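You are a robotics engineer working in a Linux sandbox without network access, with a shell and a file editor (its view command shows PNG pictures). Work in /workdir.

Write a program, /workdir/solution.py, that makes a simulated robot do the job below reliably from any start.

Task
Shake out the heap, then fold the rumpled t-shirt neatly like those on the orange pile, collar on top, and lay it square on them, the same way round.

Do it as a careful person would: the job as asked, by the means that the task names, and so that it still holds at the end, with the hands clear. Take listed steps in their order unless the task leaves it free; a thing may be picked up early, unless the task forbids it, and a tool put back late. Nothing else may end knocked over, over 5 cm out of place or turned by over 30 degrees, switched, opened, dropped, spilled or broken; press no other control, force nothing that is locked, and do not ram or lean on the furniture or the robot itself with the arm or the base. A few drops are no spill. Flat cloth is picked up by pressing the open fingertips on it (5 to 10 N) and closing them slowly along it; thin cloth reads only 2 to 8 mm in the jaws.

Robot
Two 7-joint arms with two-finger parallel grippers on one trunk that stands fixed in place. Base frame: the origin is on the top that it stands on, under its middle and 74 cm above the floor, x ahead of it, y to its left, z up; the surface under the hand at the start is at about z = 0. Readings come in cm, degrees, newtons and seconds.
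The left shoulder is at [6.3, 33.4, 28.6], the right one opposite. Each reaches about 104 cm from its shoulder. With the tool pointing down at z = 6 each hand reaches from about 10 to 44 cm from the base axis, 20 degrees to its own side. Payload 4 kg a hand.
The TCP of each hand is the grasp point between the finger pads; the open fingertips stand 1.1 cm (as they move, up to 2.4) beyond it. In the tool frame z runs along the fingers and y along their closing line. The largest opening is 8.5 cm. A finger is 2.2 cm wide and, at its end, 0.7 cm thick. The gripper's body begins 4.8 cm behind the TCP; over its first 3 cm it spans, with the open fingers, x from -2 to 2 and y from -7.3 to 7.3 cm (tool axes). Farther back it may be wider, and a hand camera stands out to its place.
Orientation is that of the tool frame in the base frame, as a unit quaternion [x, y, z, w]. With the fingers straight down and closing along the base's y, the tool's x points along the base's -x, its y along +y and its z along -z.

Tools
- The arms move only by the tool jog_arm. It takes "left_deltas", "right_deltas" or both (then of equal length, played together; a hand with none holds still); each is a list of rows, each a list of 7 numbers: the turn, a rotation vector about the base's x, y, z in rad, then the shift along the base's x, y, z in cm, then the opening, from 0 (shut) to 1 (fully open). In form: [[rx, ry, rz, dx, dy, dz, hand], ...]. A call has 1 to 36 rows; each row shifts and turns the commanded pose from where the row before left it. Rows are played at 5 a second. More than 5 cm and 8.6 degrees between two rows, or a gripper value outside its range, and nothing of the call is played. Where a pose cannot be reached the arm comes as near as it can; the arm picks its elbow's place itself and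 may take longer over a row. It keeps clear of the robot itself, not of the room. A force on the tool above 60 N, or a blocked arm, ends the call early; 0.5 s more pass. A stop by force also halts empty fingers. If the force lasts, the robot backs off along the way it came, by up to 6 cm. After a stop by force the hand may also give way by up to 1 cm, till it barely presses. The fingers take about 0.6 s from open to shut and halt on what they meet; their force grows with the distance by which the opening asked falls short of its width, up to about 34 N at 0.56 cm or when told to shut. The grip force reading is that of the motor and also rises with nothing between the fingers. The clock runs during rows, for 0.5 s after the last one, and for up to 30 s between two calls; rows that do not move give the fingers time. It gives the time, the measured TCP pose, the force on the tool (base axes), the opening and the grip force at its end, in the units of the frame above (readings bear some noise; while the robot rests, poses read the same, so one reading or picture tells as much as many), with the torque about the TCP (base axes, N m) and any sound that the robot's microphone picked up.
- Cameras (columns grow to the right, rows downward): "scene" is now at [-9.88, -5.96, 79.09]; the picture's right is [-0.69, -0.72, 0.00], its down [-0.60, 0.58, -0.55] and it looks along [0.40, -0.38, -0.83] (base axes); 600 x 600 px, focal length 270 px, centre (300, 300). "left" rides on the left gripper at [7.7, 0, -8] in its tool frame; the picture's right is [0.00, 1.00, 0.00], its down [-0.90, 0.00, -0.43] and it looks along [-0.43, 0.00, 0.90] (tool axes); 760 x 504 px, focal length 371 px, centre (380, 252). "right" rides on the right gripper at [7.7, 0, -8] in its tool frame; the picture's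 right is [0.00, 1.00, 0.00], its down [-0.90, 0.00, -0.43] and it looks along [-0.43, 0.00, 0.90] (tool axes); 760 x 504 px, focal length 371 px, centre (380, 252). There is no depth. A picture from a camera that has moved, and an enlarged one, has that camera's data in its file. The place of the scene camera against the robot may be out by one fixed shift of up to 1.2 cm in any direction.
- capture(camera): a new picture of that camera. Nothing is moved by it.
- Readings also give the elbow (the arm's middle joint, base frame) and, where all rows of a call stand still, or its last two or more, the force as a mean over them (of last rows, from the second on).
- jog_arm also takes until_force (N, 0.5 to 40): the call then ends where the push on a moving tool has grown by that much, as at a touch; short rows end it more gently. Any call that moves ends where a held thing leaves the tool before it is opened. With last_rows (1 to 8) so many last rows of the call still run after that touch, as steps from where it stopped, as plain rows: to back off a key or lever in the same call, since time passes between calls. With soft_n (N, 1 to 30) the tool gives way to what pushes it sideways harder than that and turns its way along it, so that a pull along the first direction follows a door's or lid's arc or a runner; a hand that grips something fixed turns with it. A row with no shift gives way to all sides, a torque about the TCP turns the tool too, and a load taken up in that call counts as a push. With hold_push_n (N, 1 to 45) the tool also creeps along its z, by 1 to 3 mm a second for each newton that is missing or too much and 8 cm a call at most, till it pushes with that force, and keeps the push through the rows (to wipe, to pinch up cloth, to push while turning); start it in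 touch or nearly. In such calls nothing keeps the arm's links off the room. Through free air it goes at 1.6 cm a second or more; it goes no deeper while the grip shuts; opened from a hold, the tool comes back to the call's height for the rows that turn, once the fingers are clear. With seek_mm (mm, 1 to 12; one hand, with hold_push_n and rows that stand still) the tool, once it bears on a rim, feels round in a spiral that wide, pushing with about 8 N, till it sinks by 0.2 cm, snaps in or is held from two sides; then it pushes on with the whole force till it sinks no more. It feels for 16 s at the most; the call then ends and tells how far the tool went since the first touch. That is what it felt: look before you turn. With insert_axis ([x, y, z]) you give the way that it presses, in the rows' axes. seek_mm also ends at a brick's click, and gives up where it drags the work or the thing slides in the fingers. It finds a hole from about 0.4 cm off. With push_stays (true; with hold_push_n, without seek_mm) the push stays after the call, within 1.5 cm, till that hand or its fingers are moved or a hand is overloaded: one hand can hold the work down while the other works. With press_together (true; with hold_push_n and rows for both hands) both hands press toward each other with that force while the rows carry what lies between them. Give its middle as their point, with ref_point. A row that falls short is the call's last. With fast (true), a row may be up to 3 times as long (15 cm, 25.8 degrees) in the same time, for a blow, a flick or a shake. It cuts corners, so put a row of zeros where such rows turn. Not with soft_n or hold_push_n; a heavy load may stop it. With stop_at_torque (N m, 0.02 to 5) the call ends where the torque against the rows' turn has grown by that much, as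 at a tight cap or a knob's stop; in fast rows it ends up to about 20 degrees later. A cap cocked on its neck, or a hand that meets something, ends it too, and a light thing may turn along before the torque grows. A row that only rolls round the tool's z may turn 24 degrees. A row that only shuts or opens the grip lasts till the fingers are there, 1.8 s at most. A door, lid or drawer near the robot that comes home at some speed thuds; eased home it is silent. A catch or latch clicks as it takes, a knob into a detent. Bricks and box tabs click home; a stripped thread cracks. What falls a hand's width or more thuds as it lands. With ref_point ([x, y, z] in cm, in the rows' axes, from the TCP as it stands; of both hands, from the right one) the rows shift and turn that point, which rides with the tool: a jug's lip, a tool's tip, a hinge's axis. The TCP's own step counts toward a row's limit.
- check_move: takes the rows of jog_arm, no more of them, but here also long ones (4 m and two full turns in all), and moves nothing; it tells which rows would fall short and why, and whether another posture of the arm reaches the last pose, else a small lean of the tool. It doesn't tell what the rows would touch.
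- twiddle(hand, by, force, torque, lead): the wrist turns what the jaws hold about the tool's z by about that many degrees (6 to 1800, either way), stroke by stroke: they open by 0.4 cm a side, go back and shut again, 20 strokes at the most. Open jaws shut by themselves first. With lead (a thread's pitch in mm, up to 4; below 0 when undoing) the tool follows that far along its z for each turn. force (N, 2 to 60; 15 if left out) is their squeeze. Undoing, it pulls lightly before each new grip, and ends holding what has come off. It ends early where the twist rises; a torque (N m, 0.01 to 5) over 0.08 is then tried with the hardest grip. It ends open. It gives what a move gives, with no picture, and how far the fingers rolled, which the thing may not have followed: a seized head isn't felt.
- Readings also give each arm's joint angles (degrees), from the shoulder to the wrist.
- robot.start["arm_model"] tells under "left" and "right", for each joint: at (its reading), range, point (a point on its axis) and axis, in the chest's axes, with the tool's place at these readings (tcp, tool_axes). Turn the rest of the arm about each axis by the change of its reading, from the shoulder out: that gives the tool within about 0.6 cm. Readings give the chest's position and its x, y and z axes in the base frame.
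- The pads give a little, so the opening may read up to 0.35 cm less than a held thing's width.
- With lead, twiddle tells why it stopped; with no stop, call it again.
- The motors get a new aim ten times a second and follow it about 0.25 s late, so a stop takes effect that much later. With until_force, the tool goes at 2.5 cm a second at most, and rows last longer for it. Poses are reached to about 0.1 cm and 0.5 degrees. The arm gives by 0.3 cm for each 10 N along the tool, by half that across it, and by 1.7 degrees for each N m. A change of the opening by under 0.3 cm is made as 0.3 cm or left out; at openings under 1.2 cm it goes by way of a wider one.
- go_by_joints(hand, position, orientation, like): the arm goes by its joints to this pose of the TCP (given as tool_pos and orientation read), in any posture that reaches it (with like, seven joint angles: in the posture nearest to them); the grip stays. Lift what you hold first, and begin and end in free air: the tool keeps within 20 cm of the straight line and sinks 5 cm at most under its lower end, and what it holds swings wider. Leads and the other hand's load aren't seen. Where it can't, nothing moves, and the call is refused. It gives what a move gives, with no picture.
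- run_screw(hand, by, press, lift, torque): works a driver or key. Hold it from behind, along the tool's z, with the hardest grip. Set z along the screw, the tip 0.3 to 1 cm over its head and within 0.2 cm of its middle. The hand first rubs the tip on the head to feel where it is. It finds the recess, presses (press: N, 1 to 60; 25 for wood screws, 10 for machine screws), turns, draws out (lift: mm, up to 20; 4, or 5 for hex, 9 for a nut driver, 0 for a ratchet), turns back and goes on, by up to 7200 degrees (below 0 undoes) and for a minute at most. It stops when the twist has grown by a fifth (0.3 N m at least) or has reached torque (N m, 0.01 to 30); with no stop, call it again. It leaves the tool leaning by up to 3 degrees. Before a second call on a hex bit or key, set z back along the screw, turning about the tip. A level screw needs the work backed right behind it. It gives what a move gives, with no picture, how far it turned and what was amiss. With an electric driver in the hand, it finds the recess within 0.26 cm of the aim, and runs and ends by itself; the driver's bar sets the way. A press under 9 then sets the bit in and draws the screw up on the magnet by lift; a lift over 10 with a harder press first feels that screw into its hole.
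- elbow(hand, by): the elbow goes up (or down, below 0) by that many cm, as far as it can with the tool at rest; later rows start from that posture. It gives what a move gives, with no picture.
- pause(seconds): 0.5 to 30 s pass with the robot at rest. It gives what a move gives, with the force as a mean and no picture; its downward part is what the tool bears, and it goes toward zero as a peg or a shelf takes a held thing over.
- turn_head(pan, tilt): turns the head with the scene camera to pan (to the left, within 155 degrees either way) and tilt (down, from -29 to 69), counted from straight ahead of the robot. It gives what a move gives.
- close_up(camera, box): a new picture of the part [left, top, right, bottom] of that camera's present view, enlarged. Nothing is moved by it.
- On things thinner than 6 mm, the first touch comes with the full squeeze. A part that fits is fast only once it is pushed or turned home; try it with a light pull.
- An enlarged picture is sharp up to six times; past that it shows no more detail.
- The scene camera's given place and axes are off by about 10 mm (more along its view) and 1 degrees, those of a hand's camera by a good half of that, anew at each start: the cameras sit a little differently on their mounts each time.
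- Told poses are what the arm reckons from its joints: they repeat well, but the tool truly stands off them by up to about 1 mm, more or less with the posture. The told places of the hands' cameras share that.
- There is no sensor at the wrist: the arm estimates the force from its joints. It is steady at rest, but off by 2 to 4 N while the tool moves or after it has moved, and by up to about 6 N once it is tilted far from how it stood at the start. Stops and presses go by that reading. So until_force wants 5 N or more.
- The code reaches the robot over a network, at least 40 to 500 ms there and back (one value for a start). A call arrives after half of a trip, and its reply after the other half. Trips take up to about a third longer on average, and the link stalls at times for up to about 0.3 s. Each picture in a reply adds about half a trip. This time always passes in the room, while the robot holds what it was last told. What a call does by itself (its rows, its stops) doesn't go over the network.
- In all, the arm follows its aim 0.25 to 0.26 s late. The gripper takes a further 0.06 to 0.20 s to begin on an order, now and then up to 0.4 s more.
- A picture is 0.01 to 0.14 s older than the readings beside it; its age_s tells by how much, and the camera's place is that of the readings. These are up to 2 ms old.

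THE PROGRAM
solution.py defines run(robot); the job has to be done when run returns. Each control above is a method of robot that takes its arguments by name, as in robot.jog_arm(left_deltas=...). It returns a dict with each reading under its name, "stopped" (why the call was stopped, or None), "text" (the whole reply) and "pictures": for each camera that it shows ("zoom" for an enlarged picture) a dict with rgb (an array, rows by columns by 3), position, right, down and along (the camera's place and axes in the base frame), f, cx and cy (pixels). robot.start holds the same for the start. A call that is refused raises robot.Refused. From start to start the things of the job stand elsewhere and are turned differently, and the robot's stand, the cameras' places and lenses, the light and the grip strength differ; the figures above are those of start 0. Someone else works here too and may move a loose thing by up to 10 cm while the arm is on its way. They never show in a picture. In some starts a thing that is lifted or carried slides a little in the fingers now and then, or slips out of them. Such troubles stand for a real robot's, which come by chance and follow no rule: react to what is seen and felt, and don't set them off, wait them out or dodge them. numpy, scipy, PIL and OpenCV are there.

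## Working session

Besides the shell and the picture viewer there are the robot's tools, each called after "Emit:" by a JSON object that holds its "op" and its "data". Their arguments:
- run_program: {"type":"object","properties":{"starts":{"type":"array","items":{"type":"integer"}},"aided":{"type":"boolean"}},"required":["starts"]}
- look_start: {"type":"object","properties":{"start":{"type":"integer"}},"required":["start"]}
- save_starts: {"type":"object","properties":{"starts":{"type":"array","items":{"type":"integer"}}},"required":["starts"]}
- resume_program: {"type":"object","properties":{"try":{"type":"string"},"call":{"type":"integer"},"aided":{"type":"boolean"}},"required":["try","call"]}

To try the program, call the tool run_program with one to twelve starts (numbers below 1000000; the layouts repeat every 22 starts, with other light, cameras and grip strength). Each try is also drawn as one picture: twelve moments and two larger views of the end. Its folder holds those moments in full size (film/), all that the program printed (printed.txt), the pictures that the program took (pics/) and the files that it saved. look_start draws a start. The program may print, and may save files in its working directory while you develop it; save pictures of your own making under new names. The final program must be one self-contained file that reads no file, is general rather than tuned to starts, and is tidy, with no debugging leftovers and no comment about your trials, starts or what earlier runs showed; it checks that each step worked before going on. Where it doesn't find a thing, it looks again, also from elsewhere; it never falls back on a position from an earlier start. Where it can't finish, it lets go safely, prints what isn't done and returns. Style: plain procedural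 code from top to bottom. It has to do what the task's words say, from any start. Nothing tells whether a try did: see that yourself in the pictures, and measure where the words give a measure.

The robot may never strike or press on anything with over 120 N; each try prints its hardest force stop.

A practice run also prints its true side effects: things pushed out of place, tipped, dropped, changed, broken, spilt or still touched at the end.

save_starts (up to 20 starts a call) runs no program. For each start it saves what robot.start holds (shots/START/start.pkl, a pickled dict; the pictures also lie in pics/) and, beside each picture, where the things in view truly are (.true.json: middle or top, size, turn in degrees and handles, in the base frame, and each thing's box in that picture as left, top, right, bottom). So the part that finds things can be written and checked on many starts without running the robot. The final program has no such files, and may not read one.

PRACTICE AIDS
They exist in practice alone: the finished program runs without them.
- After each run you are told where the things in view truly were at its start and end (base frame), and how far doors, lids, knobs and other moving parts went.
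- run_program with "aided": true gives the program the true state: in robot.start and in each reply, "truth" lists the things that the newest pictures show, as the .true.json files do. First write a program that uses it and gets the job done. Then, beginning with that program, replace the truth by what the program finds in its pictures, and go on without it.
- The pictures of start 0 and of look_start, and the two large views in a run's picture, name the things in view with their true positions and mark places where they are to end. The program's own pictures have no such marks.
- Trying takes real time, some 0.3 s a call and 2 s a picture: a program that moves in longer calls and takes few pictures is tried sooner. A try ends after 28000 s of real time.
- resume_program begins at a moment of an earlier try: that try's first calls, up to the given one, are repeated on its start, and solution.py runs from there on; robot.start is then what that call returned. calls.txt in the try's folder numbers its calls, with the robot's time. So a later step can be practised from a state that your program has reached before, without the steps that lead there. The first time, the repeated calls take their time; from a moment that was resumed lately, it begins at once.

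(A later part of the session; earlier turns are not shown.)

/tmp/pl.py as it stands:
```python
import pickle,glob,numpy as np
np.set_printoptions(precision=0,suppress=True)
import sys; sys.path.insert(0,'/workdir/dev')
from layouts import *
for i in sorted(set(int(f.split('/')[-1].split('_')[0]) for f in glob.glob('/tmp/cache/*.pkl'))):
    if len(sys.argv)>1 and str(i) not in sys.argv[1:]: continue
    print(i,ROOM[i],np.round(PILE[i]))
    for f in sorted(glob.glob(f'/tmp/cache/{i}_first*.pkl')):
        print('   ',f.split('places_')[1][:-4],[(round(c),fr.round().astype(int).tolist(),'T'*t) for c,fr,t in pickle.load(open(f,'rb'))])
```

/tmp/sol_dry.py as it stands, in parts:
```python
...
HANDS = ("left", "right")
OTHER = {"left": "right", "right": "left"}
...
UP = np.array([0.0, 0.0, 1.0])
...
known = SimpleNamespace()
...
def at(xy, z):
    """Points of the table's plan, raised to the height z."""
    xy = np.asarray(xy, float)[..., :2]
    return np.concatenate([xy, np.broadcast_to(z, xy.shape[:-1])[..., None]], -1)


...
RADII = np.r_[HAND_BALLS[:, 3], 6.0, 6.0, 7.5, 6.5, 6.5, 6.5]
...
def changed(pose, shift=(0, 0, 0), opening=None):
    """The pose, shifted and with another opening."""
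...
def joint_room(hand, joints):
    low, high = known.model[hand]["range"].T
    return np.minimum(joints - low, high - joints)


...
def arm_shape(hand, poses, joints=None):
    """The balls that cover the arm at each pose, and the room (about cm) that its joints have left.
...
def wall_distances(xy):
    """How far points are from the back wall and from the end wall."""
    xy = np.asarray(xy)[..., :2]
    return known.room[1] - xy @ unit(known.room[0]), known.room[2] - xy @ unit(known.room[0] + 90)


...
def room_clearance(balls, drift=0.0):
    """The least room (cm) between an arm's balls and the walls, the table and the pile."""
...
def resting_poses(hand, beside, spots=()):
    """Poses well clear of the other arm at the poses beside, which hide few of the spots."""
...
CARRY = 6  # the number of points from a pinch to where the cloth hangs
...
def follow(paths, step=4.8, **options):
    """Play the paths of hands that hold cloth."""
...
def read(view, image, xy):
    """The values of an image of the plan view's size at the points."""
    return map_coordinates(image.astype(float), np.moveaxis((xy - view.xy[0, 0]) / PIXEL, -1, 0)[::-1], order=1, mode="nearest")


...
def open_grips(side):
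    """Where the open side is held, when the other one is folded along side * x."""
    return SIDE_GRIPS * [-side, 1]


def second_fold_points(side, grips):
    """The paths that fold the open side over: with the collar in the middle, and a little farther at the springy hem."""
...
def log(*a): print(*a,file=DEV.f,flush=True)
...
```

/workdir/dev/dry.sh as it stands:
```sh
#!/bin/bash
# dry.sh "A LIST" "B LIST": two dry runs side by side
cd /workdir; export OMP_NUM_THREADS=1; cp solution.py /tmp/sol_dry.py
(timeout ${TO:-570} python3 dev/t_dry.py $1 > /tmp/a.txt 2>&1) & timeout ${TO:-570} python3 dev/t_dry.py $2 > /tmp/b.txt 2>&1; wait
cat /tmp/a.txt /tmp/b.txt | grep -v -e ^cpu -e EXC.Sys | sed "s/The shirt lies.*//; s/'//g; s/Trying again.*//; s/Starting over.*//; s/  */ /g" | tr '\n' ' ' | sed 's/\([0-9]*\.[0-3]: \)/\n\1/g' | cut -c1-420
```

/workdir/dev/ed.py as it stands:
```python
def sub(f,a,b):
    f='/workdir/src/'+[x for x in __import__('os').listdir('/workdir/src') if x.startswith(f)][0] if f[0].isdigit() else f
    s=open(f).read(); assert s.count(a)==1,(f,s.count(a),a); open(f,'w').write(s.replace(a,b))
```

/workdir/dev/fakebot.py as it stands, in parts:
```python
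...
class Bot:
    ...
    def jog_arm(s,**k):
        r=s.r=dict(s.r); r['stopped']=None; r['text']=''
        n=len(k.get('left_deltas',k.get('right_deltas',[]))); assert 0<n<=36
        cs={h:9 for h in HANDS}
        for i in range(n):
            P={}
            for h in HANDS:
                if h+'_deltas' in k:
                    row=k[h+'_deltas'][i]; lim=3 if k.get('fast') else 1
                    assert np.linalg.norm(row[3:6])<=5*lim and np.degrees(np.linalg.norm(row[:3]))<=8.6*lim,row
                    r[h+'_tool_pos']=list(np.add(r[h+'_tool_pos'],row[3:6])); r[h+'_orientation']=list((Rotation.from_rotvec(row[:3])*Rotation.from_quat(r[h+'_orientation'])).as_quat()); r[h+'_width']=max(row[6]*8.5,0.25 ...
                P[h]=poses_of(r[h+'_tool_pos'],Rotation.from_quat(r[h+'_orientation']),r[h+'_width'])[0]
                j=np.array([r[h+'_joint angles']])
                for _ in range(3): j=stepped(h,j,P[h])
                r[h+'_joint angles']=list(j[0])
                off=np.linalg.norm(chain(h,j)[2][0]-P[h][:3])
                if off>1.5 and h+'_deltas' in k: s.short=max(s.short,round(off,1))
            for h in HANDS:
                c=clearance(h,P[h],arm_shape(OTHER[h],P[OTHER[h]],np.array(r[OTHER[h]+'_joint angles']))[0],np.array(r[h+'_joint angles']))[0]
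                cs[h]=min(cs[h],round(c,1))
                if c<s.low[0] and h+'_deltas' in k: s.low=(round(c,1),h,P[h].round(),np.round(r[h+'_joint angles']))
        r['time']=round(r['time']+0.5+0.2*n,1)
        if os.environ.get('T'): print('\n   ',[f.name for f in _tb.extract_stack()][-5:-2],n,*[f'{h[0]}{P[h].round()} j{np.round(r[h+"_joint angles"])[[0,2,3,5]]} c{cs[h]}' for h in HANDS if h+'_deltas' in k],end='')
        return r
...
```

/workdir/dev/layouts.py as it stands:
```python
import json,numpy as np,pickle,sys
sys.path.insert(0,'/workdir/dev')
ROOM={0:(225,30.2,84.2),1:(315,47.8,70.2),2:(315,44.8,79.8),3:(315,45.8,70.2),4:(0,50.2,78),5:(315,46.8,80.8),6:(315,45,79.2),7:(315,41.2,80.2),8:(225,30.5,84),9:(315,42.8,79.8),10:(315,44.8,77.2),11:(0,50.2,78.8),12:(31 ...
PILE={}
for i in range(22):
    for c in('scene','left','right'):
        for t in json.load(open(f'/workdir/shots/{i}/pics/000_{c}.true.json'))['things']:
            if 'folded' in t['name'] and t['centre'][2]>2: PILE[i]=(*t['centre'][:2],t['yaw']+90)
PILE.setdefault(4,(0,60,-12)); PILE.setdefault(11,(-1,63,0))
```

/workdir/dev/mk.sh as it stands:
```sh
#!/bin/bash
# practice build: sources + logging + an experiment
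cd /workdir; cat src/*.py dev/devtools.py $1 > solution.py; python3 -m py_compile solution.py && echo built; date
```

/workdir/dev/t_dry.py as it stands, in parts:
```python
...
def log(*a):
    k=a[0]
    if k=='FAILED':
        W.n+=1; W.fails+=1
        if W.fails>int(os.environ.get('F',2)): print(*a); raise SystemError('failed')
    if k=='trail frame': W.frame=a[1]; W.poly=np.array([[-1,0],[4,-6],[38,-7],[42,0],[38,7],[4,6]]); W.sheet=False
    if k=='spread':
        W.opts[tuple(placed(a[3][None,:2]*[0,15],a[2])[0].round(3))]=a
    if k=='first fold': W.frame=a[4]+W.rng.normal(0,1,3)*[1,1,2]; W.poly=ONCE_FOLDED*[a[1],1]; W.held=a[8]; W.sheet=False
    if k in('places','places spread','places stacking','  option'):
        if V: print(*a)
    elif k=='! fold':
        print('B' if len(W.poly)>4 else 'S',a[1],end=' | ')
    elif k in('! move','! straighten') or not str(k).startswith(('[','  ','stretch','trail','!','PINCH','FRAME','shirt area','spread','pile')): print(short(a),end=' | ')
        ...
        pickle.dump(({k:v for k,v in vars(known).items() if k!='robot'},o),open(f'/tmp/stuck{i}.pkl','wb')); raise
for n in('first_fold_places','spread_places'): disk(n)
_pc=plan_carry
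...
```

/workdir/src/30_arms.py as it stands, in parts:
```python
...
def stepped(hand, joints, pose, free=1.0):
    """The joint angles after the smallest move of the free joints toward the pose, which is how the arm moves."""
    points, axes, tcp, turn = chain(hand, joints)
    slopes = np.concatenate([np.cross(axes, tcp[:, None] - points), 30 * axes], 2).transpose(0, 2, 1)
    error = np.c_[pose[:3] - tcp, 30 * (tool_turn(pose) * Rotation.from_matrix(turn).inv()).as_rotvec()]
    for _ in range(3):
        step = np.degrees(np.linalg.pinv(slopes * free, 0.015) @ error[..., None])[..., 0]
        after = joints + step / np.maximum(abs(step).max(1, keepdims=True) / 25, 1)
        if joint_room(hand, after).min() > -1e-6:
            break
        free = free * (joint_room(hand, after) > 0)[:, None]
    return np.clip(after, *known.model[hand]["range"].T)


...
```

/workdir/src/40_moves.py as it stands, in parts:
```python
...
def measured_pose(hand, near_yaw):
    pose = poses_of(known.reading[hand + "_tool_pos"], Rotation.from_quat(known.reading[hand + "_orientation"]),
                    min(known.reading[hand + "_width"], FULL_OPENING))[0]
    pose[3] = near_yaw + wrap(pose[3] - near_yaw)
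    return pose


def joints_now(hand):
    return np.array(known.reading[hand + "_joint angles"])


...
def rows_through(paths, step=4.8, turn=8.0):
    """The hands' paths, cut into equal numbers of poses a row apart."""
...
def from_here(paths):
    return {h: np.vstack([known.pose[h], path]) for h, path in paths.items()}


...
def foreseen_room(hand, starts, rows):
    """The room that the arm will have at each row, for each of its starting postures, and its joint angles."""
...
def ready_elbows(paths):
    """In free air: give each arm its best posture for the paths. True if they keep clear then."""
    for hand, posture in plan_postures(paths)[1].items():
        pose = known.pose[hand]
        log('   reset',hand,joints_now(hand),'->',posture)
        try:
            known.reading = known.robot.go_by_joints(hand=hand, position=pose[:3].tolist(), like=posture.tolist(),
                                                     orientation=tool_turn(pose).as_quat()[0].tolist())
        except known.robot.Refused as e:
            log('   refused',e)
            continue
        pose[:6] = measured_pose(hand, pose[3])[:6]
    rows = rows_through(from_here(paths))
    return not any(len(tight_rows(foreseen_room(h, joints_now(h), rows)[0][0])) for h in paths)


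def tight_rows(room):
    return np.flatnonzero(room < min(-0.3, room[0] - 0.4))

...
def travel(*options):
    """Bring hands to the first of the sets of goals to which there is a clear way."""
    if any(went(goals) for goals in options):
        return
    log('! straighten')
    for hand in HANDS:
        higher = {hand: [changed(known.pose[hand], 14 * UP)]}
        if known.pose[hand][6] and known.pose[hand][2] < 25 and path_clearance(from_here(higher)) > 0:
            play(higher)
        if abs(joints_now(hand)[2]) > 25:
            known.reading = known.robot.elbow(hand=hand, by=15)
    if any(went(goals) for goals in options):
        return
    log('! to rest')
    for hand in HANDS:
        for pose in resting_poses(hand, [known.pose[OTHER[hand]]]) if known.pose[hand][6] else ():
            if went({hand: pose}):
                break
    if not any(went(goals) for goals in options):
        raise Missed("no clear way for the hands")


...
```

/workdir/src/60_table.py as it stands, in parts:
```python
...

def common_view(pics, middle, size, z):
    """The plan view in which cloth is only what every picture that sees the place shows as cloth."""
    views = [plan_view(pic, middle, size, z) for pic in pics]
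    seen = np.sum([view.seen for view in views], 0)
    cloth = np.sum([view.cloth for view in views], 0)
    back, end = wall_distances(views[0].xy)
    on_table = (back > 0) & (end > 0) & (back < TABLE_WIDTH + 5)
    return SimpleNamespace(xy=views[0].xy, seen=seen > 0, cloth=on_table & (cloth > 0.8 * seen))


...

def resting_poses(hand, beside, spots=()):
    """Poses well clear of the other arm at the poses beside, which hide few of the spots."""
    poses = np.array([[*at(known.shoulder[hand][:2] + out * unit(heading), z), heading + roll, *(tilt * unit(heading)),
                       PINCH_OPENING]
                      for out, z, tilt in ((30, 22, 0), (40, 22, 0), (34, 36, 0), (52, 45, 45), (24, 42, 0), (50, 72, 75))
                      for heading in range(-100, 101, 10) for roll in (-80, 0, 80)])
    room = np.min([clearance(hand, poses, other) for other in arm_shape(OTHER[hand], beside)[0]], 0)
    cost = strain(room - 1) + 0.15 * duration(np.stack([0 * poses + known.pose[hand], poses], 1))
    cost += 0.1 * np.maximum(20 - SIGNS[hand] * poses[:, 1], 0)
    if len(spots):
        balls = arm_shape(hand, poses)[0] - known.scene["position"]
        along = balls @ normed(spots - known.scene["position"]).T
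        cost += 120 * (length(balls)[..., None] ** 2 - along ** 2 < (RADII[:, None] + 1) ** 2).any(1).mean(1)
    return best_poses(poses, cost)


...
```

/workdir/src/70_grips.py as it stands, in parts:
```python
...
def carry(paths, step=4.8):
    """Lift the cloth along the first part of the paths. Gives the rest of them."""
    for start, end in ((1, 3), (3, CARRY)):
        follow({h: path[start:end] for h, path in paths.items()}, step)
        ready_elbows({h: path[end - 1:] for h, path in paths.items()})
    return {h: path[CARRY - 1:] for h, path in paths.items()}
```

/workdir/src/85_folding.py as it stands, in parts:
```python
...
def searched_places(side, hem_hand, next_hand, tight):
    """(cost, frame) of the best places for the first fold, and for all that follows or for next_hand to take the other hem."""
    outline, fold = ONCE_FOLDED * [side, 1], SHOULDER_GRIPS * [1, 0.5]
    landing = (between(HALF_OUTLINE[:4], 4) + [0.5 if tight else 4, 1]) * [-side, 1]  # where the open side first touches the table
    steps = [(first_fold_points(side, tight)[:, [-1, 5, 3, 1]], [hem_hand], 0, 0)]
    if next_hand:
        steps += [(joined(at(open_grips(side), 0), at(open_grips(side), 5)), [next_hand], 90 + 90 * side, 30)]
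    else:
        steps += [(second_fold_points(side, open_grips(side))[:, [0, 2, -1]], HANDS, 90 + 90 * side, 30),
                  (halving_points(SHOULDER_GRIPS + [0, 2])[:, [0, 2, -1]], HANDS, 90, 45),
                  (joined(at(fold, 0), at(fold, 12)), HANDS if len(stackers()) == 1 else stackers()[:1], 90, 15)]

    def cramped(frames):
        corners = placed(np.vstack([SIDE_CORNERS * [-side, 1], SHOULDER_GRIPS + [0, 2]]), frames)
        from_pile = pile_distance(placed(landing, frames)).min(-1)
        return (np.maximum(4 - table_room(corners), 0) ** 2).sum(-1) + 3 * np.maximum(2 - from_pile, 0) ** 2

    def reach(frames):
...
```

```bash
cd /workdir; python3 - <<'E'
exec(open('/workdir/dev/ed.py').read())
sub('40','''        for pose in resting_poses(hand, [known.pose[OTHER[hand]]]) if known.pose[hand][6] else ():
''','''        for pose in resting_poses(hand, [known.pose[OTHER[hand]]], (), [WRIST_STRAIGHT]) if known.pose[hand][6] else ():
''')
sub('60','''def resting_poses(hand, beside, spots=()):''','''def resting_poses(hand, beside, spots=(), stances=STANCES):''')
sub('60','''                      for out, z, tilt in ((30, 22, 0), (40, 22, 0), (34, 36, 0), (52, 45, 45), (24, 42, 0), (50, 72, 75))
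                      for heading in range(-100, 101, 10) for roll in (-80, 0, 80)])''','''                      for out, z, tilt in stances for heading in range(-100, 101, 10) for roll in (-80, 0, 80)])''')
sub('60','''def common_view(''','''# Resting hands: how far they are out from the shoulder, how high, and how far they lean outward.
STANCES = (30, 22, 0), (40, 22, 0), (34, 36, 0), (52, 45, 45), (24, 42, 0), (50, 72, 75)
WRIST_STRAIGHT = 44, 22, 30  # from here a wrist that has turned over can turn back


def common_view(''')
E
bash dev/mk.sh dev/e9.py; PAT=1 TO=100 bash dev/dry.sh "12.1" "3.1"
```

```text
built

12.1: spread 32+24 sw22 ll | take 17 | Z1l 152 [57. 4. 66.] True | B 10 | S 47 | ! move 34 | ! straighten |  FAILED an arm would come too near something [lay_on_pile, carry, follow, play, safe_rows] | ! move 34 |  FAILED an arm would come too near something [lay_on_pile, carry, follow, play, safe_rows] | ! move 34 |  FAILED an arm would come too near something [fold_and_stack, retried, lay_on_pile, carry, follow, pla
3.1: spread 21+19 sw22 ll | take 16 | Z1r 135 [56. -1. 60.] True | B 320 |  FAILED an arm would come too near something [fold_second_side, fold_over, fold_over, pinch, play, safe_rows] | B 327 |  FAILED an arm would come too near something [fold_second_side, fold_over, fold_over, pinch, play, safe_rows] | B 329 |  FAILED an arm would come too near something [fold_and_stack, retried, fold_second_side, fold_over, fold_
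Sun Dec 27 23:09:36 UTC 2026
```

```bash
cd /workdir; export OMP_NUM_THREADS=1; (T=1 F=0 timeout 100 python3 dev/t_dry.py 12.1 > /tmp/b.txt 2>&1) & T=1 F=0 C=200 timeout 100 python3 dev/t_dry.py 3.1 > /tmp/a.txt 2>&1; wait; tail -14 /tmp/b.txt | cut -c1-200 | sed 's/  */ /g'; tail -9 /tmp/a.txt | cut -c1-200 | sed 's/  */ /g'; python3 /tmp/pl.py 3 12 | grep -v -e _right_ -e _left_
```

```text
 ['travel', '<genexpr>', 'went'] 8 l[ 41. 33. 37. -122. -7. 7. 8.] j[-39. -64. 83. 97.] c5.3
 ['travel', '<genexpr>', 'went'] 5 l[ 36. 28. 22. -90. -0. 0. 4.] j[-42. -60. 117. 57.] c8.2 r[46. 5. 34. 97. 0. 10. 8.] j[ 50. 20. 63. -84.] c3.6! move 34 | 
 ['<genexpr>', 'went', 'went'] 3 l[ 39. 21. 10. -99. 9. 7. 4.] j[ -2. -40. 126. 39.] c2.3! straighten | 
 ['approach', 'travel', 'travel'] 3 l[ 39. 21. 24. -99. 9. 7. 4.] j[-19. -55. 112. 59.] c1.8
 ['<genexpr>', 'went', 'went'] 4 l[ 39. 21. 10. -99. 9. 7. 4.] j[ 5. -30. 126. 35.] c2.3
 ['travel', 'travel', 'went'] 4 l[ 49. 25. 22. -90. 30. -5. 4.] j[-25. -40. 124. 19.] c3.4
 ['travel', 'travel', 'went'] 7 r[ 44. -11. 22. 110. 26. 15. 4.] j[ 48. 20. 126. -17.] c2.5
 ['travel', '<genexpr>', 'went'] 27 l[ 39. 21. 10. -99. 9. 7. 4.] j[ 5. -30. 126. 35.] c2.7 r[ 32. 6. 10. -99. 10. 16. 4.] j[ 67. 16. 120. 16.] c2.7
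 ['retried', 'lay_on_pile', 'pinch'] 2 l[ 39. 21. 3. -99. 9. 7. 4.] j[ 16. -16. 129. 23.] c1.3 r[ 32. 6. 3. -99. 10. 16. 4.] j[ 55. 0. 122. 1.] c2.7
 ['retried', 'lay_on_pile', 'pinch'] 14 l[ 41. 21. 3. -99. 9. 7. 0.] j[ 14. -18. 126. 25.] c1.0 r[ 34. 5. 3. -99. 10. 16. 0.] j[ 53. 0. 121. 3.] c2.7
 ['lay_on_pile', 'carry', 'follow'] 2 l[ 41. 21. 6. -99. 4. 9. 0.] j[ 7. -28. 119. 38.] c2.5 r[ 34. 5. 6. -99. 3. 25. 0.] j[ 26. -23. 122. 3.] c1.7Trying again: an arm would c
FAILED an arm would come too near something ['lay_on_pile', 'carry', 'follow', 'play', 'safe_rows']
 EXC SystemError: failed [('fold_and_stack', 2038), ('retried', 1993), ('log', 35)]
cpu 43.5 sim 163.5 resets 10
 ['fold_and_stack', 'fold_first_side', 'follow'] 15 l[ 24. 14. 4. -59. -20. -0. 0.] j[ 50. 23. 127. 43.] c3.1 r[ 57. 5. 4. 151. 10. -0. 0.] j[52. 25. 73. 47.] c3.1
 ['fold_and_stack', 'fold_first_side', 'release'] 5 l[ 24. 11. 11. -59. -20. -0. 4.] j[ 58. 28. 121. 56.] c1.7 r[ 54. 2. 11. 151. 10. -0. 4.] j[54. 27. 80. 50.] c1.7
 ['travel', '<genexpr>', 'went'] 8 l[ 36. 33. 22. -80. -0. 0. 4.] j[ 37. 41. 120. 56.] c3.2 r[ 32. -11. 36. 120. 0. -0. 4.] j[76. 39. 94. 83.] c3.2B 320 | 
 ['<genexpr>', 'went', 'went'] 7 r[ 47. -12. 10. 122. 22. -33. 4.] j[46. -9. 98. 64.] c2.1
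 ['<genexpr>', 'went', 'went'] 12 l[ 15. -6. 10. -13. -9. 4. 4.] j[ 74. 4. 107. 49.] c0.5
 ['fold_over', 'fold_over', 'pinch'] 1 l[ 15. -8. 8. -13. -9. 4. 4.] j[ 75. 3. 104. 47.] c0.1 r[ 47. -14. 8. 122. 22. -33. 4.] j[ 38. -19. 102. 66.] c0.1Trying again: an arm would 
FAILED an arm would come too near something ['fold_second_side', 'fold_over', 'fold_over', 'pinch', 'play', 'safe_rows']
 EXC SystemError: failed [('fold_and_stack', 2036), ('retried', 1993), ('log', 35)]
cpu 25.9 sim 103.0 resets 3
3 (315, 45.8, 70.2) [ 34.  41. -40.]
    -1_left [(125, [60, 11, 100], ''), (166, [55, 12, 110], ''), (199, [64, 21, 120], ''), (209, [57, 5, 90], '')]
    -1_right [(186, [32, -21, 20], 'T'), (207, [34, -20, 20], ''), (219, [29, -18, 10], ''), (221, [42, -19, 40], '')]
    1_left [(89, [57, 4, 66], ''), (99, [55, 0, 60], ''), (242, [60, 11, 80], ''), (264, [14, 20, 210], '')]
    1_right [(79, [58, 6, 70], ''), (84, [56, -1, 60], ''), (232, [61, 10, 70], ''), (643, [60, 11, 80], '')]
12 (315, 45.8, 70.2) [ 37.  37. -46.]
    -1_left [(200, [58, 10, 110], ''), (252, [60, 9, 100], ''), (418, [57, 3, 90], ''), (448, [54, 5, 100], '')]
    -1_right [(220, [30, -23, 18], 'T'), (369, [60, 8, 106], 'T'), (393, [25, -23, 10], ''), (416, [57, 5, 90], 'T')]
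    1_left [(112, [55, 0, 60], ''), (118, [57, 4, 66], ''), (300, [14, 20, 210], ''), (359, [56, 7, 80], '')]
    1_right [(93, [55, -2, 60], ''), (117, [59, -1, 60], ''), (203, [57, 4, 70], ''), (267, [55, -6, 50], '')]
```

```bash
cd /workdir; export OMP_NUM_THREADS=1; python3 - <<'E'
exec(open('/workdir/dev/ed.py').read())
sub('/workdir/dev/t_dry.py',"for n in('first_fold_places'","""_sr=safe_rows
def safe_rows(rows):
    try: return _sr(rows)
    except Failed:
        for h in rows:
            r,j=foreseen_room(h,joints_now(h),rows); balls=arm_shape(h,rows[h],j[:,0])[0]
            if os.environ.get('T'): print('\\nSAFE',h,r[0],room_clearance(balls),'\\n',j[:4,0],'\\n',rows[h][:4],(np.minimum(*wall_distances(balls))-RADII)[1])
        raise
for n in('first_fold_places'""")
E
T=1 F=0 timeout 100 python3 dev/t_dry.py 12.1 > /tmp/b.txt 2>&1; grep -A9 SAFE /tmp/b.txt | cut -c1-200 | sed 's/  */ /g'
```

```text
SAFE left [3.6 4.1 4.1 4.1 4.1 4.1] [ 3.8 5.2 8.1 11.1 14. 17. ] 
 [[ 6.7 35.9 -27.7 119.5 44.6 37.7 30.6]
 [ 4.9 36. -30.5 116. 40.3 43.7 35.2]
 [ 2.8 32.7 -33.2 114.5 36.7 48. 38.8]
 [ 0.8 29.6 -35.6 112.5 33.3 52.3 42.3]] 
 [[ 41.2 21. 5.7 -98.6 4. 8.8 0. ]
 [ 41.3 21. 7. -98.6 1.5 9.9 0. ]
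 [ 41.3 21. 10. -98.6 1.5 9.9 0. ]
 [ 41.3 21. 12.9 -98.6 1.5 9.9 0. ]] [25. 24.7 25.7 23.9 28.2 22.1 23.4 22.7 26.5 22.2 23.8 23.9 21.3 23.1 21.8 18.9 25.3 30.7 36.1]

SAFE right [ 1.7 -3.3 -0.5 1.9 3.8 4.1] [ 1.7 -3.3 -0.5 1.9 3.8 5.1] 
 [[ 26.1 38.5 -23.2 121.6 -44.2 3. -96.9]
 [ 15.1 40.4 -32.2 121.4 -42.9 4.9 -93.6]
 [ 18.1 34.5 -27.4 120.5 -42.9 11.7 -96.3]
 [ 21.1 29.3 -22.8 119.2 -41.3 18. -100.2]] 
 [[ 34.5 5.1 5.8 -98.6 3.5 25.5 0. ]
 [ 34.6 4.9 7. -98.6 0. 30. 0. ]
 [ 34.6 4.9 10. -98.6 0. 30. 0. ]
 [ 34.6 4.9 12.9 -98.6 0. 30. 0. ]] [24.2 23.7 23.4 21.1 24.5 16.2 17.6 14.4 16.4 12.1 15. 11.5 6.9 4.6 1.4 -3.3 2.4 7. 11.7]
Trying again: an arm would come too near something.
```

```bash
cd /workdir; python3 - <<'E'
exec(open('/workdir/dev/ed.py').read())
sub('70','''    for start, end in ((1, 3), (3, CARRY)):
''','''    if not keeps_clear({h: path[1:3] for h, path in paths.items()}):
        log('! straight up')
        follow({h: [changed(known.pose[h], 0.7 * (path[2, 2] - known.pose[h][2]) * UP)] for h, path in paths.items()}, step)
        paths = {h: path[[0, 2, *range(2, len(path))]] for h, path in paths.items()}
        ready_elbows({h: path[2:] for h, path in paths.items()})
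    for start, end in ((1, 3), (3, CARRY)):
''')
sub('40','''        pose[:6] = measured_pose(hand, pose[3])[:6]
    rows = rows_through(from_here(paths))
''','''        pose[:6] = measured_pose(hand, pose[3])[:6]
    return keeps_clear(paths)


def keeps_clear(paths):
    rows = rows_through(from_here(paths))
''')
sub('85','''        steps += [(second_fold_points(side, open_grips(side))[:, [0, 2, -1]], HANDS, 90 + 90 * side, 30),
''','''        astray = np.array([[-1.2 * side, -1.2], [-1.2 * side, 0]])  # the shirt does not land exactly where it is meant to
        steps += [(second_fold_points(side, open_grips(side))[:, [0, 2, -1]] + at(astray, 0)[:, None], HANDS, 90 + 90 * side, 30),
''')
E
bash dev/mk.sh dev/e9.py; mv /tmp/cache /tmp/cache_old; mkdir /tmp/cache; cp /tmp/cache_old/12_* /tmp/cache/; PAT=1 TO=200 bash dev/dry.sh "12.1 19.1" "3.1"; python3 /tmp/pl.py 3 19 | grep -v -e _right_ -e _left_
```

```text
built

12.1: spread 32+24 sw22 ll | take 17 | Z1l 152 [57. 4. 66.] True | B 10 | S 47 | ! move 34 | ! straighten | DONE  
19.1: spread 33+29 sw0 rr | take 11 | Z1r 223 [55. -1. 60.] True | B 48 | S 209 | LOW -5.8 right [11. 7. 3.] | SHORT 9.9 | ! move 14 | SHORT 9.3 | DONE  
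3.1: spread 22+19 sw22 ll | take 18 | Z1r 138 [56. -1. 60.] True | B 320 |  FAILED an arm would come too near something [fold_second_side, fold_over, fold_over, pinch, play, safe_rows, safe_rows] | B 327 |  FAILED an arm would come too near something [fold_second_side, fold_over, fold_over, pinch, play, safe_rows, safe_rows] | B 329 |  FAILED an arm would come too near something [fold_and_stack, retried, fold_second_
3 (315, 45.8, 70.2) [ 34.  41. -40.]
    -1_left [(114, [58, 11, 100], ''), (166, [55, 12, 110], ''), (199, [64, 21, 120], ''), (285, [58, 15, 120], '')]
    -1_right [(182, [33, -20, 20], 'T'), (221, [29, -18, 10], ''), (253, [27, -20, 8], 'T'), (331, [61, 20, 130], 'T')]
    1_left [(93, [57, 4, 66], ''), (104, [55, 0, 60], ''), (212, [60, 13, 80], ''), (267, [14, 20, 210], '')]
    1_right [(81, [58, 6, 70], ''), (87, [56, -1, 60], ''), (234, [61, 10, 70], ''), (375, [55, -4, 50], '')]
19 (315, 45.2, 79.8) [ 35.  36. -56.]
    -1_left [(224, [57, 10, 110], 'T'), (229, [61, 11, 110], 'T'), (241, [58, 9, 98], ''), (291, [64, 19, 120], 'T')]
    -1_right [(391, [57, 9, 110], 'T'), (392, [61, 12, 110], 'T'), (472, [59, 10, 110], ''), (659, [62, 19, 120], '')]
    1_left [(244, [56, 3, 66], ''), (277, [55, 15, 96], 'T'), (323, [24, 26, 170], 'T'), (387, [54, 19, 100], '')]
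    1_right [(145, [55, -1, 60], ''), (620, [57, 16, 100], ''), (817, [58, 9, 80], ''), (861, [53, 12, 100], '')]
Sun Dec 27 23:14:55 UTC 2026
```

```bash
cd /workdir; export OMP_NUM_THREADS=1; sed -i 's/j{np.round(r\[h+"_joint angles"\])\[\[0,2,3,5\]\]}/j{np.round(r[h+"_joint angles"])}/' dev/fakebot.py; sed -i "s/    elif k=='! fold':/    elif k=='! limit': print('LIM',a[1][0],a[2],end=' | ')\n    elif k=='! fold':/" dev/t_dry.py; cp /tmp/cache_old/12_* /tmp/cache/; (T=1 F=0 timeout 100 python3 dev/t_dry.py 12.0 > /tmp/b.txt 2>&1) & T=1 F=0 timeout 100 python3 dev/t_dry.py 19.1 > /tmp/a.txt 2>&1; wait; grep -A17 "S 209" /tmp/a.txt | sed 's/  */ /g; s/\. / /g; s/.*\][ ]\([0-9]* [lr]\[\)/\1/' | cut -c1-220; echo; grep -A7 "S 58" /tmp/b.txt | sed 's/  */ /g; s/\. / /g; s/.*\][ ]\([0-9]* [lr]\[\)/\1/' | cut -c1-220
```

```text
9 l[36 33 22 0 0 0 4.] j[ 15 5 17 119 -2 56 3.] c2.3 r[ 32 -11 36 120 0 -0 4.] j[ 13 5 -29 92 3 83 77.] c2.3S 209 | 
8 l[ 23 26 10 35 -20 -19 4.] j[ 7 24 18 137 -30 49 1.] c3.3 r[ 14 10 10 110 -9 35 4.] j[ 73 29 13 137 -114 33 157.] c2.4
3 l[ 19 26 3 35 -20 -19 4.] j[-10 39 -3 141 -29 29 1.] c-1.1 r[ 11 7 3 110 -9 35 4.] j[ 87 45 30 141 -124 53 166.] c-5.8
14 l[ 20 25 3 35 -20 -19 0.] j[ -8 38 -5 141 -32 28 -0.] c-1.1 r[ 13 8 3 110 -9 35 0.] j[ 85 46 31 141 -124 55 167.] c-5.8
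16 l[ 47 12 16 35 -10 -17 0.] j[ 12 32 -3 94 -21 61 -38.] c1.0 r[ 38 -4 16 110 30 20 0.] j[ 78 17 38 135 -97 4 162.] c-1.7
7 l[ 58 7 5 35 -10 -17 0.] j[ 15 55 -2 72 -21 60 -40.] c3.0 r[ 49 -9 4 110 39 16 0.] j[ 65 40 38 121 -98 11 163.] c2.5
5 l[ 60 8 12 35 -10 -17 4.] j[ 14 52 -1 63 -20 71 -43.] c1.4 r[ 47 -11 11 110 39 16 4.] j[ 68 26 43 129 -90 9 164.] c0.6
11 l[ 39 32 37 116 -7 7 8.] j[ 29 8 27 88 3 92 -118.] c4.5
10 l[ 38 45 36 100 -0 0 4.] j[ 11 3 34 94 -2 83 -77.] c7.4 r[42 -0 34 53 7 7 8.] j[ 70 6 23 132 -104 -6 109.] c2.7LOW -5.8 right [11 7 3.] | SHORT 9.9 | ! move 14 | 
9 l[38 15 10 66 7 -3 4.] j[ 37 22 10 127 -9 24 -86.] c2.6 r[31 -0 10 66 12 6 4.] j[ 72 27 18 134 -102 0 111.] c2.6
2 l[38 15 3 66 7 -3 4.] j[ 33 33 5 130 -13 9 -82.] c2.6 r[31 -0 3 66 12 6 4.] j[ 75 37 24 125 -41 12 49.] c0.6
14 l[40 15 3 66 7 -3 0.] j[ 33 34 5 127 -13 11 -82.] c2.6 r[33 -1 3 66 12 6 0.] j[ 71 37 23 124 -40 12 51.] c1.5
7 l[40 15 19 66 0 -0 0.] j[ 39 19 14 108 -5 53 -88.] c3.3 r[33 -1 19 66 0 20 0.] j[ 45 15 10 117 -30 39 52.] c3.3
10 l[49 30 32 34 0 -0 0.] j[ 15 18 16 84 -5 79 -33.] c3.4 r[36 20 32 34 0 20 0.] j[ 48 30 -11 69 -6 65 -22.] c3.4
4 l[49 30 32 34 0 -0 0.] j[ 15 18 16 84 -5 79 -33.] c3.4 r[36 20 32 34 0 20 0.] j[ 48 30 -11 69 -6 65 -22.] c3.4
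16 l[37 48 9 34 0 -0 0.] j[-14 26 16 124 -14 32 7.] c3.2 r[ 24 38 8 34 -11 28 0.] j[ 59 58 -18 66 -10 37 -25.] c3.2
5 l[35 51 16 34 0 -0 4.] j[-16 17 20 119 -8 45 8.] c3.3 r[ 23 38 16 34 -11 28 4.] j[ 61 52 -17 63 -10 45 -29.] c3.3SHORT 9.3 | DONE The shirt lies folded on the pile.
cpu 32.1 sim 160.7 resets 8

8 l[46 33 22 0 -0 -0 4.] j[-40 29 -58 101 26 65 -26.] c3.4 r[ 32 -11 36 120 0 -0 4.] j[34 4 -6 93 0 83 80.] c3.4S 58 | 
14 l[ 30 29 10 103 -0 17 4.] j[ 10 21 -24 134 35 42 -166.] c3.6 r[20 12 10 88 6 37 4.] j[ 35 38 -43 136 -32 -27 58.] c3.5
3 l[ 26 29 3 103 -0 17 4.] j[ 30 33 -4 139 37 26 -173.] c-2.0 r[17 15 3 88 6 37 4.] j[ 45 53 -41 134 -29 -43 55.] c0.9
14 l[ 28 29 3 103 -0 17 0.] j[ 35 32 5 143 40 18 -172.] c-2.0 r[19 14 3 88 6 37 0.] j[ 42 53 -40 133 -27 -41 57.] c0.9
23 l[ 62 8 5 103 10 0 0.] j[ 20 51 -11 78 20 44 -143.] c2.4 r[52 -6 4 88 42 0 0.] j[ 55 46 13 122 -53 -27 95.] c2.5
5 l[ 61 8 12 103 10 0 4.] j[ 20 45 -13 77 18 51 -142.] c3.3 r[49 -6 11 88 42 0 4.] j[ 68 35 24 126 -71 -19 111.] c1.6
9 l[ 41 34 37 138 -7 7 8.] j[ -1 10 -6 85 7 93 -144.] c6.7
11 l[ 32 48 22 110 -0 0 4.] j[-28 5 2 119 -0 56 -79.] c5.7 r[47 2 34 51 7 7 8.] j[ 77 11 32 126 -111 -6 115.] c2.9LOW -2.0 left [26 29 3.] | SHORT 9.3 | ! move 22 | 
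```

```bash
cd /workdir; python3 - <<'E'
exec(open('/workdir/dev/ed.py').read())
sub('30','''    for _ in range(3):
        step = np.degrees(np.linalg.pinv(slopes * free, 0.015) @ error[..., None])[..., 0]
''','''    cutoff = np.full(len(joints), 0.001)
    for _ in range(3):
        step = np.degrees(np.linalg.pinv(slopes * free, cutoff) @ error[..., None])[..., 0]
''')
sub('30','''        free = free * (joint_room(hand, after) > 0)[:, None]
''','''        free = free * (joint_room(hand, after) > 0)[:, None]
        cutoff[joint_room(hand, after).min(1) < -1e-6] = 0.015
''')
E
bash dev/mk.sh dev/e9.py; cp /tmp/cache_old/{4,2,14,17}_* /tmp/cache/; PAT=1 TO=130 bash dev/dry.sh "12.1 19.1 4.1 2.0" "12.0 3.0 14.0 17.0"
```

```text
built

12.1: spread 32+24 sw22 ll | take 17 | Z1l 152 [57. 4. 66.] True | B 10 | S 47 | LIM l 0.1 | ! move 34 | ! straighten | DONE  
19.1: spread 33+29 sw0 rr | take 11 | Z1r 223 [55. -1. 60.] True | LIM l 0.0 | B 48 | S 209 | LOW -5.8 right [11. 7. 3.] | SHORT 1.5 | ! move 14 | DONE  
4.1: spread 71+87 sw22 rr | LOW -8.5 right [ 47. -30. 30.] | SHORT 6.3 | take 32 | Z1l 225 [ 21. 17. 180.] True | B 57 | S 79 | ! move 14 | DONE  
12.0: spread 32+32 sw22 ll | take 17 | Z1l 205 [ 11. 10. 250.] False | take 18 | Z1r 164 [59. -1. 60.] True | LIM l 0.0 | B 28 | S 58 | ! straighten | ! move 22 | DONE  
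3.0: spread 22+19 sw22 ll | take 18 | Z1r 166 [57. 6. 70.] False | take 24 | Z1r 137 [56. -1. 60.] True | LIM l 0.0 | B 9 | S 29 | SHORT 1.6 | ! move 23 | DONE  
14.0: spread 32+18 sw0 ll | take 31 | Z-1r 118 [ 16. -25. 338.] True | B 8 | S 17 | ! move 21 | DONE  
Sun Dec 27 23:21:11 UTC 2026
```

```bash
cd /workdir; mkdir -p dev/v20; cp src/*.py dev/v20/; grep -n "^WALL" solution.py
```

```text
2138:WALL,GATE=7200,5900
```

Emit:
{"op": "run_program", "data": {"starts": [4,11,0,8,14,1,3,17,19,10,12,21], "aided": true}}

```text
start 4: the program ran to its end; ended at 625 s after 230 calls; force stops 0; side effects: none; picture: runs/020_start4/film.png
truly, at the start (base frame, cm): orange club t-shirt middle [31.5, 46.7, 3.5], its own corners (two of the hem, then the upper outer ends) [[23.7, 44.7, 0.2], [30.4, 48.7, 0.1], [36.0, 37.7, 0.1], [23.6, 51.8, 0.3]], the middle of its top edge [41.9, 44.4, 0.2], 17% lying open
truly, at the end (base frame, cm): orange club t-shirt middle [40.6, -9.0, 1.0], its own corners (two of the hem, then the upper outer ends) [[33.7, 10.5, 0.2], [46.2, 17.5, 0.2], [20.1, -10.1, 0.3], [45.1, -25.8, 0.1]], the middle of its top edge [39.3, -30.1, 1.0], 52% lying open
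Starting over: the shirt does not lie neatly and square on the pile.

start 11: the program ran to its end; ended at 711 s after 265 calls; force stops 0; side effects: none; picture: runs/020_start11/film.png
truly, at the start (base frame, cm): orange club t-shirt middle [35.7, 58.4, 3.5], its own corners (two of the hem, then the upper outer ends) [[27.8, 60.0, 0.2], [35.6, 60.7, 0.1], [35.8, 48.4, 0.1], [30.9, 66.5, 0.3]], the middle of its top edge [44.0, 51.8, 0.2], 17% lying open
truly, at the end (base frame, cm): orange club t-shirt middle [20.4, 28.2, 0.7], its own corners (two of the hem, then the upper outer ends) [[34.1, 46.7, 0.3], [27.5, 55.2, 0.4], [32.5, 15.7, 0.7], [28.4, 9.0, 1.1]], the middle of its top edge [5.9, 9.8, 0.2], 52% lying open; folded orange t-shirt middle [-1.6, 62.1, 3.1], turned -93.0 degrees; folded orange t-shirt middle [-0.7, 62.1, 1.0], turned -96.0 degrees
Trying again: the fingers did not shut on cloth.
Trying again: the fingers did not shut on cloth.
Starting over: the shirt does not lie neatly and square on the pile.

start 0: the program ran to its end; ended at 627 s after 273 calls; force stops 0; side effects: none; picture: runs/020_start0/film.png
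truly, at the start (base frame, cm): orange club t-shirt middle [36.0, -47.5, 3.5], its own corners (two of the hem, then the upper outer ends) [[42.5, -42.9, 0.2], [37.7, -49.0, 0.1], [28.6, -40.8, 0.1], [45.2, -49.5, 0.3]], the middle of its top edge [25.5, -49.1, 0.2], 17% lying open; folded orange t-shirt middle [49.7, -25.7, 3.1], turned 142.0 degrees; folded orange t-shirt middle [49.5, -27.3, 1.0], turned 139.0 degrees
truly, at the end (base frame, cm): orange club t-shirt middle [32.2, -2.5, 0.6], its own corners (two of the hem, then the upper outer ends) [[41.3, 17.7, -2.3], [13.9, 22.3, 1.0], [43.8, 1.1, 0.5], [43.5, -11.5, 1.6]], the middle of its top edge [32.7, -23.8, 1.9], 57% lying open; folded orange t-shirt middle [49.7, -25.7, 3.1], turned 142.0 degrees; folded orange t-shirt middle [49.5, -27.3, 1.0], turned 139.0 degrees
The shirt lies folded on the pile.

start 8: the program ran to its end; ended at 708 s after 312 calls; force stops 0; side effects: none; picture: runs/020_start8/film.png
truly, at the start (base frame, cm): orange club t-shirt middle [32.1, -58.3, 3.5], its own corners (two of the hem, then the upper outer ends) [[37.8, -52.6, 0.2], [34.1, -59.4, 0.1], [23.7, -52.8, 0.1], [41.5, -58.7, 0.3]], the middle of its top edge [22.0, -61.5, 0.2], 17% lying open; folded orange t-shirt middle [54.9, -25.0, 3.1], turned 114.0 degrees; folded orange t-shirt middle [54.3, -25.8, 1.0], turned 111.0 degrees
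truly, at the end (base frame, cm): orange club t-shirt middle [25.9, -9.2, 1.0], its own corners (two of the hem, then the upper outer ends) [[34.5, 2.7, 1.9], [34.8, 10.9, 0.4], [49.3, -19.3, 5.1], [9.3, -24.2, 2.6]], the middle of its top edge [23.7, -28.8, 0.2], 64% lying open; folded orange t-shirt middle [54.9, -25.0, 3.1], turned 114.0 degrees; folded orange t-shirt middle [54.3, -25.8, 1.0], turned 111.0 degrees
Starting over: the first fold is not neat.
Starting over: the first fold is not neat.
Starting over: the first fold is not neat.
Starting over: the first fold is not neat.

start 14: the program ran to its end; ended at 660 s after 279 calls; force stops 0; side effects: none; picture: runs/020_start14/film.png
truly, at the start (base frame, cm): orange club t-shirt middle [34.3, -57.6, 3.5], its own corners (two of the hem, then the upper outer ends) [[38.7, -50.8, 0.2], [36.5, -58.3, 0.1], [24.9, -54.0, 0.1], [43.6, -56.0, 0.3]], the middle of its top edge [25.1, -62.9, 0.2], 17% lying open; folded orange t-shirt middle [55.2, -20.7, 3.1], turned 138.0 degrees; folded orange t-shirt middle [54.9, -21.8, 1.0], turned 135.0 degrees
truly, at the end (base frame, cm): orange club t-shirt middle [26.3, -3.9, 0.6], its own corners (two of the hem, then the upper outer ends) [[12.9, -24.1, 0.7], [25.2, -29.2, 0.2], [50.5, -2.5, 1.1], [32.4, 7.9, 1.9]], the middle of its top edge [30.3, 16.8, 0.2], 68% lying open; folded orange t-shirt middle [55.2, -20.7, 3.1], turned 138.0 degrees; folded orange t-shirt middle [54.9, -21.8, 1.0], turned 135.0 degrees
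Trying again: a hand was held up with the shirt in it.
Starting over: the first fold is not neat.
Starting over: the first fold is not neat.

start 1: the program ran to its end; ended at 651 s after 267 calls; force stops 0; side effects: none; picture: runs/020_start1/film.png
truly, at the start (base frame, cm): orange club t-shirt middle [52.2, 8.1, 3.5], its own corners (two of the hem, then the upper outer ends) [[46.7, 14.0, 0.2], [53.4, 10.0, 0.1], [46.4, -0.1, 0.1], [53.0, 17.5, 0.3]], the middle of its top edge [55.1, -2.1, 0.2], 17% lying open; folded orange t-shirt middle [32.7, 38.8, 3.1], turned -131.0 degrees; folded orange t-shirt middle [34.1, 38.5, 1.0], turned -133.0 degrees
truly, at the end (base frame, cm): orange club t-shirt middle [36.0, 8.8, 0.7], its own corners (two of the hem, then the upper outer ends) [[56.2, 0.1, 0.6], [54.1, -6.9, 0.7], [19.7, -8.2, 0.6], [20.8, 12.1, 1.4]], the middle of its top edge [18.5, 19.5, 0.2], 59% lying open; folded orange t-shirt middle [32.7, 38.8, 3.1], turned -131.0 degrees; folded orange t-shirt middle [34.1, 38.5, 1.0], turned -133.0 degrees
Trying again: the shirt slipped from the fingers.
Starting over: the shirt does not lie neatly and square on the pile.
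Starting over: the first fold is not neat.

start 3: the program ran to its end; ended at 671 s after 273 calls; force stops 0; side effects: none; picture: runs/020_start3/film.png
truly, at the start (base frame, cm): orange club t-shirt middle [53.3, 9.1, 3.5], its own corners (two of the hem, then the upper outer ends) [[49.1, 16.0, 0.2], [54.9, 10.8, 0.1], [46.2, 2.1, 0.1], [55.8, 18.2, 0.3]], the middle of its top edge [54.3, -1.4, 0.2], 17% lying open; folded orange t-shirt middle [34.2, 40.8, 3.1], turned -130.0 degrees; folded orange t-shirt middle [35.7, 40.5, 1.0], turned -132.0 degrees
truly, at the end (base frame, cm): orange club t-shirt middle [36.8, 8.8, 0.8], its own corners (two of the hem, then the upper outer ends) [[10.4, 5.4, 1.0], [18.4, 25.2, 0.9], [44.9, 2.3, 0.9], [40.3, -15.9, 1.3]], the middle of its top edge [41.8, 9.9, 0.2], 59% lying open; folded orange t-shirt middle [34.2, 40.8, 3.1], turned -130.0 degrees; folded orange t-shirt middle [35.7, 40.5, 1.0], turned -132.0 degrees
Starting over: the shirt does not lie neatly and square on the pile.
Starting over: the first fold is not neat.
Starting over: the first fold is not neat.
Starting over: the first fold is not neat.

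start 17: the program ran to its end; ended at 520 s after 236 calls; force stops 0; side effects: none; picture: runs/020_start17/film.png
truly, at the start (base frame, cm): orange club t-shirt middle [53.7, 12.6, 3.5], its own corners (two of the hem, then the upper outer ends) [[47.5, 17.8, 0.2], [54.7, 14.6, 0.1], [48.9, 3.7, 0.1], [53.3, 22.0, 0.3]], the middle of its top edge [57.7, 2.8, 0.2], 17% lying open; folded orange t-shirt middle [31.6, 39.7, 3.1], turned -138.0 degrees; folded orange t-shirt middle [32.3, 39.1, 1.0], turned -141.0 degrees
truly, at the end (base frame, cm): orange club t-shirt middle [30.2, 41.4, 5.5], its own corners (two of the hem, then the upper outer ends) [[45.4, 40.3, 5.2], [36.6, 31.3, 5.1], [32.4, 39.0, 5.1], [28.5, 45.9, 5.2]], the middle of its top edge [38.8, 34.1, 5.0], 28% lying open; folded orange t-shirt middle [30.8, 40.9, 3.1], turned -127.0 degrees; folded orange t-shirt middle [34.2, 41.2, 1.0], turned -134.0 degrees
Trying again: the fingers did not shut on cloth.
Starting over: the first fold is not neat.
Starting over: the first fold is not neat.
Trying again: the fingers did not shut on cloth.
The shirt lies folded on the pile.

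start 19: the program ran to its end; ended at 667 s after 261 calls; force stops 0; side effects: none; picture: runs/020_start19/film.png
truly, at the start (base frame, cm): orange club t-shirt middle [62.9, 27.3, 3.5], its own corners (two of the hem, then the upper outer ends) [[58.5, 34.1, 0.2], [64.4, 29.0, 0.1], [55.8, 20.2, 0.1], [65.3, 36.5, 0.3]], the middle of its top edge [64.0, 16.8, 0.2], 17% lying open; folded orange t-shirt middle [35.3, 35.9, 3.1], turned -146.0 degrees; folded orange t-shirt middle [35.8, 35.0, 1.0], turned -149.0 degrees
truly, at the end (base frame, cm): orange club t-shirt middle [40.1, 1.3, 0.6], its own corners (two of the hem, then the upper outer ends) [[66.0, 11.6, 0.5], [48.8, 25.8, 0.2], [19.5, 5.4, 0.1], [32.1, 0.3, 1.9]], the middle of its top edge [29.6, -19.2, 0.2], 70% lying open; folded orange t-shirt middle [35.8, 35.0, 1.0], turned -149.0 degrees; folded orange t-shirt middle [35.3, 35.9, 3.1], turned -146.0 degrees
The shirt lies folded on the pile.

start 10: the program ran to its end; ended at 661 s after 288 calls; force stops 0; side effects: none; picture: runs/020_start10/film.png
truly, at the start (base frame, cm): orange club t-shirt middle [66.6, 19.6, 3.5], its own corners (two of the hem, then the upper outer ends) [[61.9, 26.2, 0.2], [68.0, 21.4, 0.1], [59.8, 12.2, 0.1], [68.5, 28.9, 0.3]], the middle of its top edge [68.2, 9.1, 0.2], 17% lying open; folded orange t-shirt middle [32.6, 40.6, 3.1], turned -139.0 degrees; folded orange t-shirt middle [33.2, 39.9, 1.0], turned -142.0 degrees
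truly, at the end (base frame, cm): orange club t-shirt middle [31.9, 41.2, 5.3], its own corners (two of the hem, then the upper outer ends) [[41.6, 34.4, 5.2], [34.6, 28.8, 4.8], [36.2, 36.8, 4.6], [31.6, 37.9, 5.7]], the middle of its top edge [39.5, 32.6, 5.4], 29% lying open; folded orange t-shirt middle [32.6, 40.6, 3.1], turned -139.0 degrees; folded orange t-shirt middle [33.2, 39.9, 1.0], turned -142.0 degrees
Trying again: the fingers did not shut on cloth.
Trying again: the fingers did not shut on cloth.
Starting over: the fingers did not shut on cloth.
Starting over: the first fold is not neat.
The shirt lies folded on the pile.

start 12: the program ran to its end; ended at 615 s after 251 calls; force stops 1, the hardest at 60 N; side effects: none; picture: runs/020_start12/film.png
truly, at the start (base frame, cm): orange club t-shirt middle [58.1, 16.9, 3.5], its own corners (two of the hem, then the upper outer ends) [[51.3, 21.3, 0.2], [58.8, 19.1, 0.1], [54.5, 7.6, 0.1], [56.5, 26.2, 0.3]], the middle of its top edge [63.4, 7.7, 0.2], 17% lying open; folded orange t-shirt middle [37.1, 37.4, 3.1], turned -136.0 degrees; folded orange t-shirt middle [37.9, 37.0, 1.0], turned -139.0 degrees
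truly, at the end (base frame, cm): orange club t-shirt middle [37.4, 0.9, 0.7], its own corners (two of the hem, then the upper outer ends) [[13.7, -5.1, 0.3], [23.7, 25.3, 1.9], [60.6, 19.3, 1.3], [33.0, -24.5, 1.0]], the middle of its top edge [40.4, 0.9, 0.6], 70% lying open; folded orange t-shirt middle [37.9, 37.0, 1.0], turned -139.0 degrees; folded orange t-shirt middle [37.2, 37.5, 3.1], turned -136.0 degrees
Starting over: the first fold is not neat.
Trying again: the shirt slipped from the fingers.

start 21: the program ran to its end; ended at 487 s after 178 calls; force stops 0; side effects: none; picture: runs/020_start21/film.png
truly, at the start (base frame, cm): orange club t-shirt middle [64.1, 19.3, 3.5], its own corners (two of the hem, then the upper outer ends) [[61.2, 26.8, 0.2], [66.0, 20.6, 0.1], [55.8, 13.7, 0.1], [68.3, 27.8, 0.3]], the middle of its top edge [63.1, 8.7, 0.2], 17% lying open; folded orange t-shirt middle [34.9, 38.6, 3.1], turned -147.0 degrees; folded orange t-shirt middle [35.4, 37.7, 1.0], turned -149.0 degrees
truly, at the end (base frame, cm): orange club t-shirt middle [34.7, 38.3, 5.4], its own corners (two of the hem, then the upper outer ends) [[47.7, 33.5, 4.2], [37.2, 30.0, 5.4], [35.2, 26.4, 4.3], [32.5, 43.5, 5.8]], the middle of its top edge [43.5, 29.8, 4.1], 30% lying open; folded orange t-shirt middle [34.9, 38.6, 3.1], turned -147.0 degrees; folded orange t-shirt middle [35.4, 37.7, 1.0], turned -149.0 degrees
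Starting over: the first fold is not neat.
Trying again: a hand was held up with the shirt in it.
The shirt lies folded on the pile.
```

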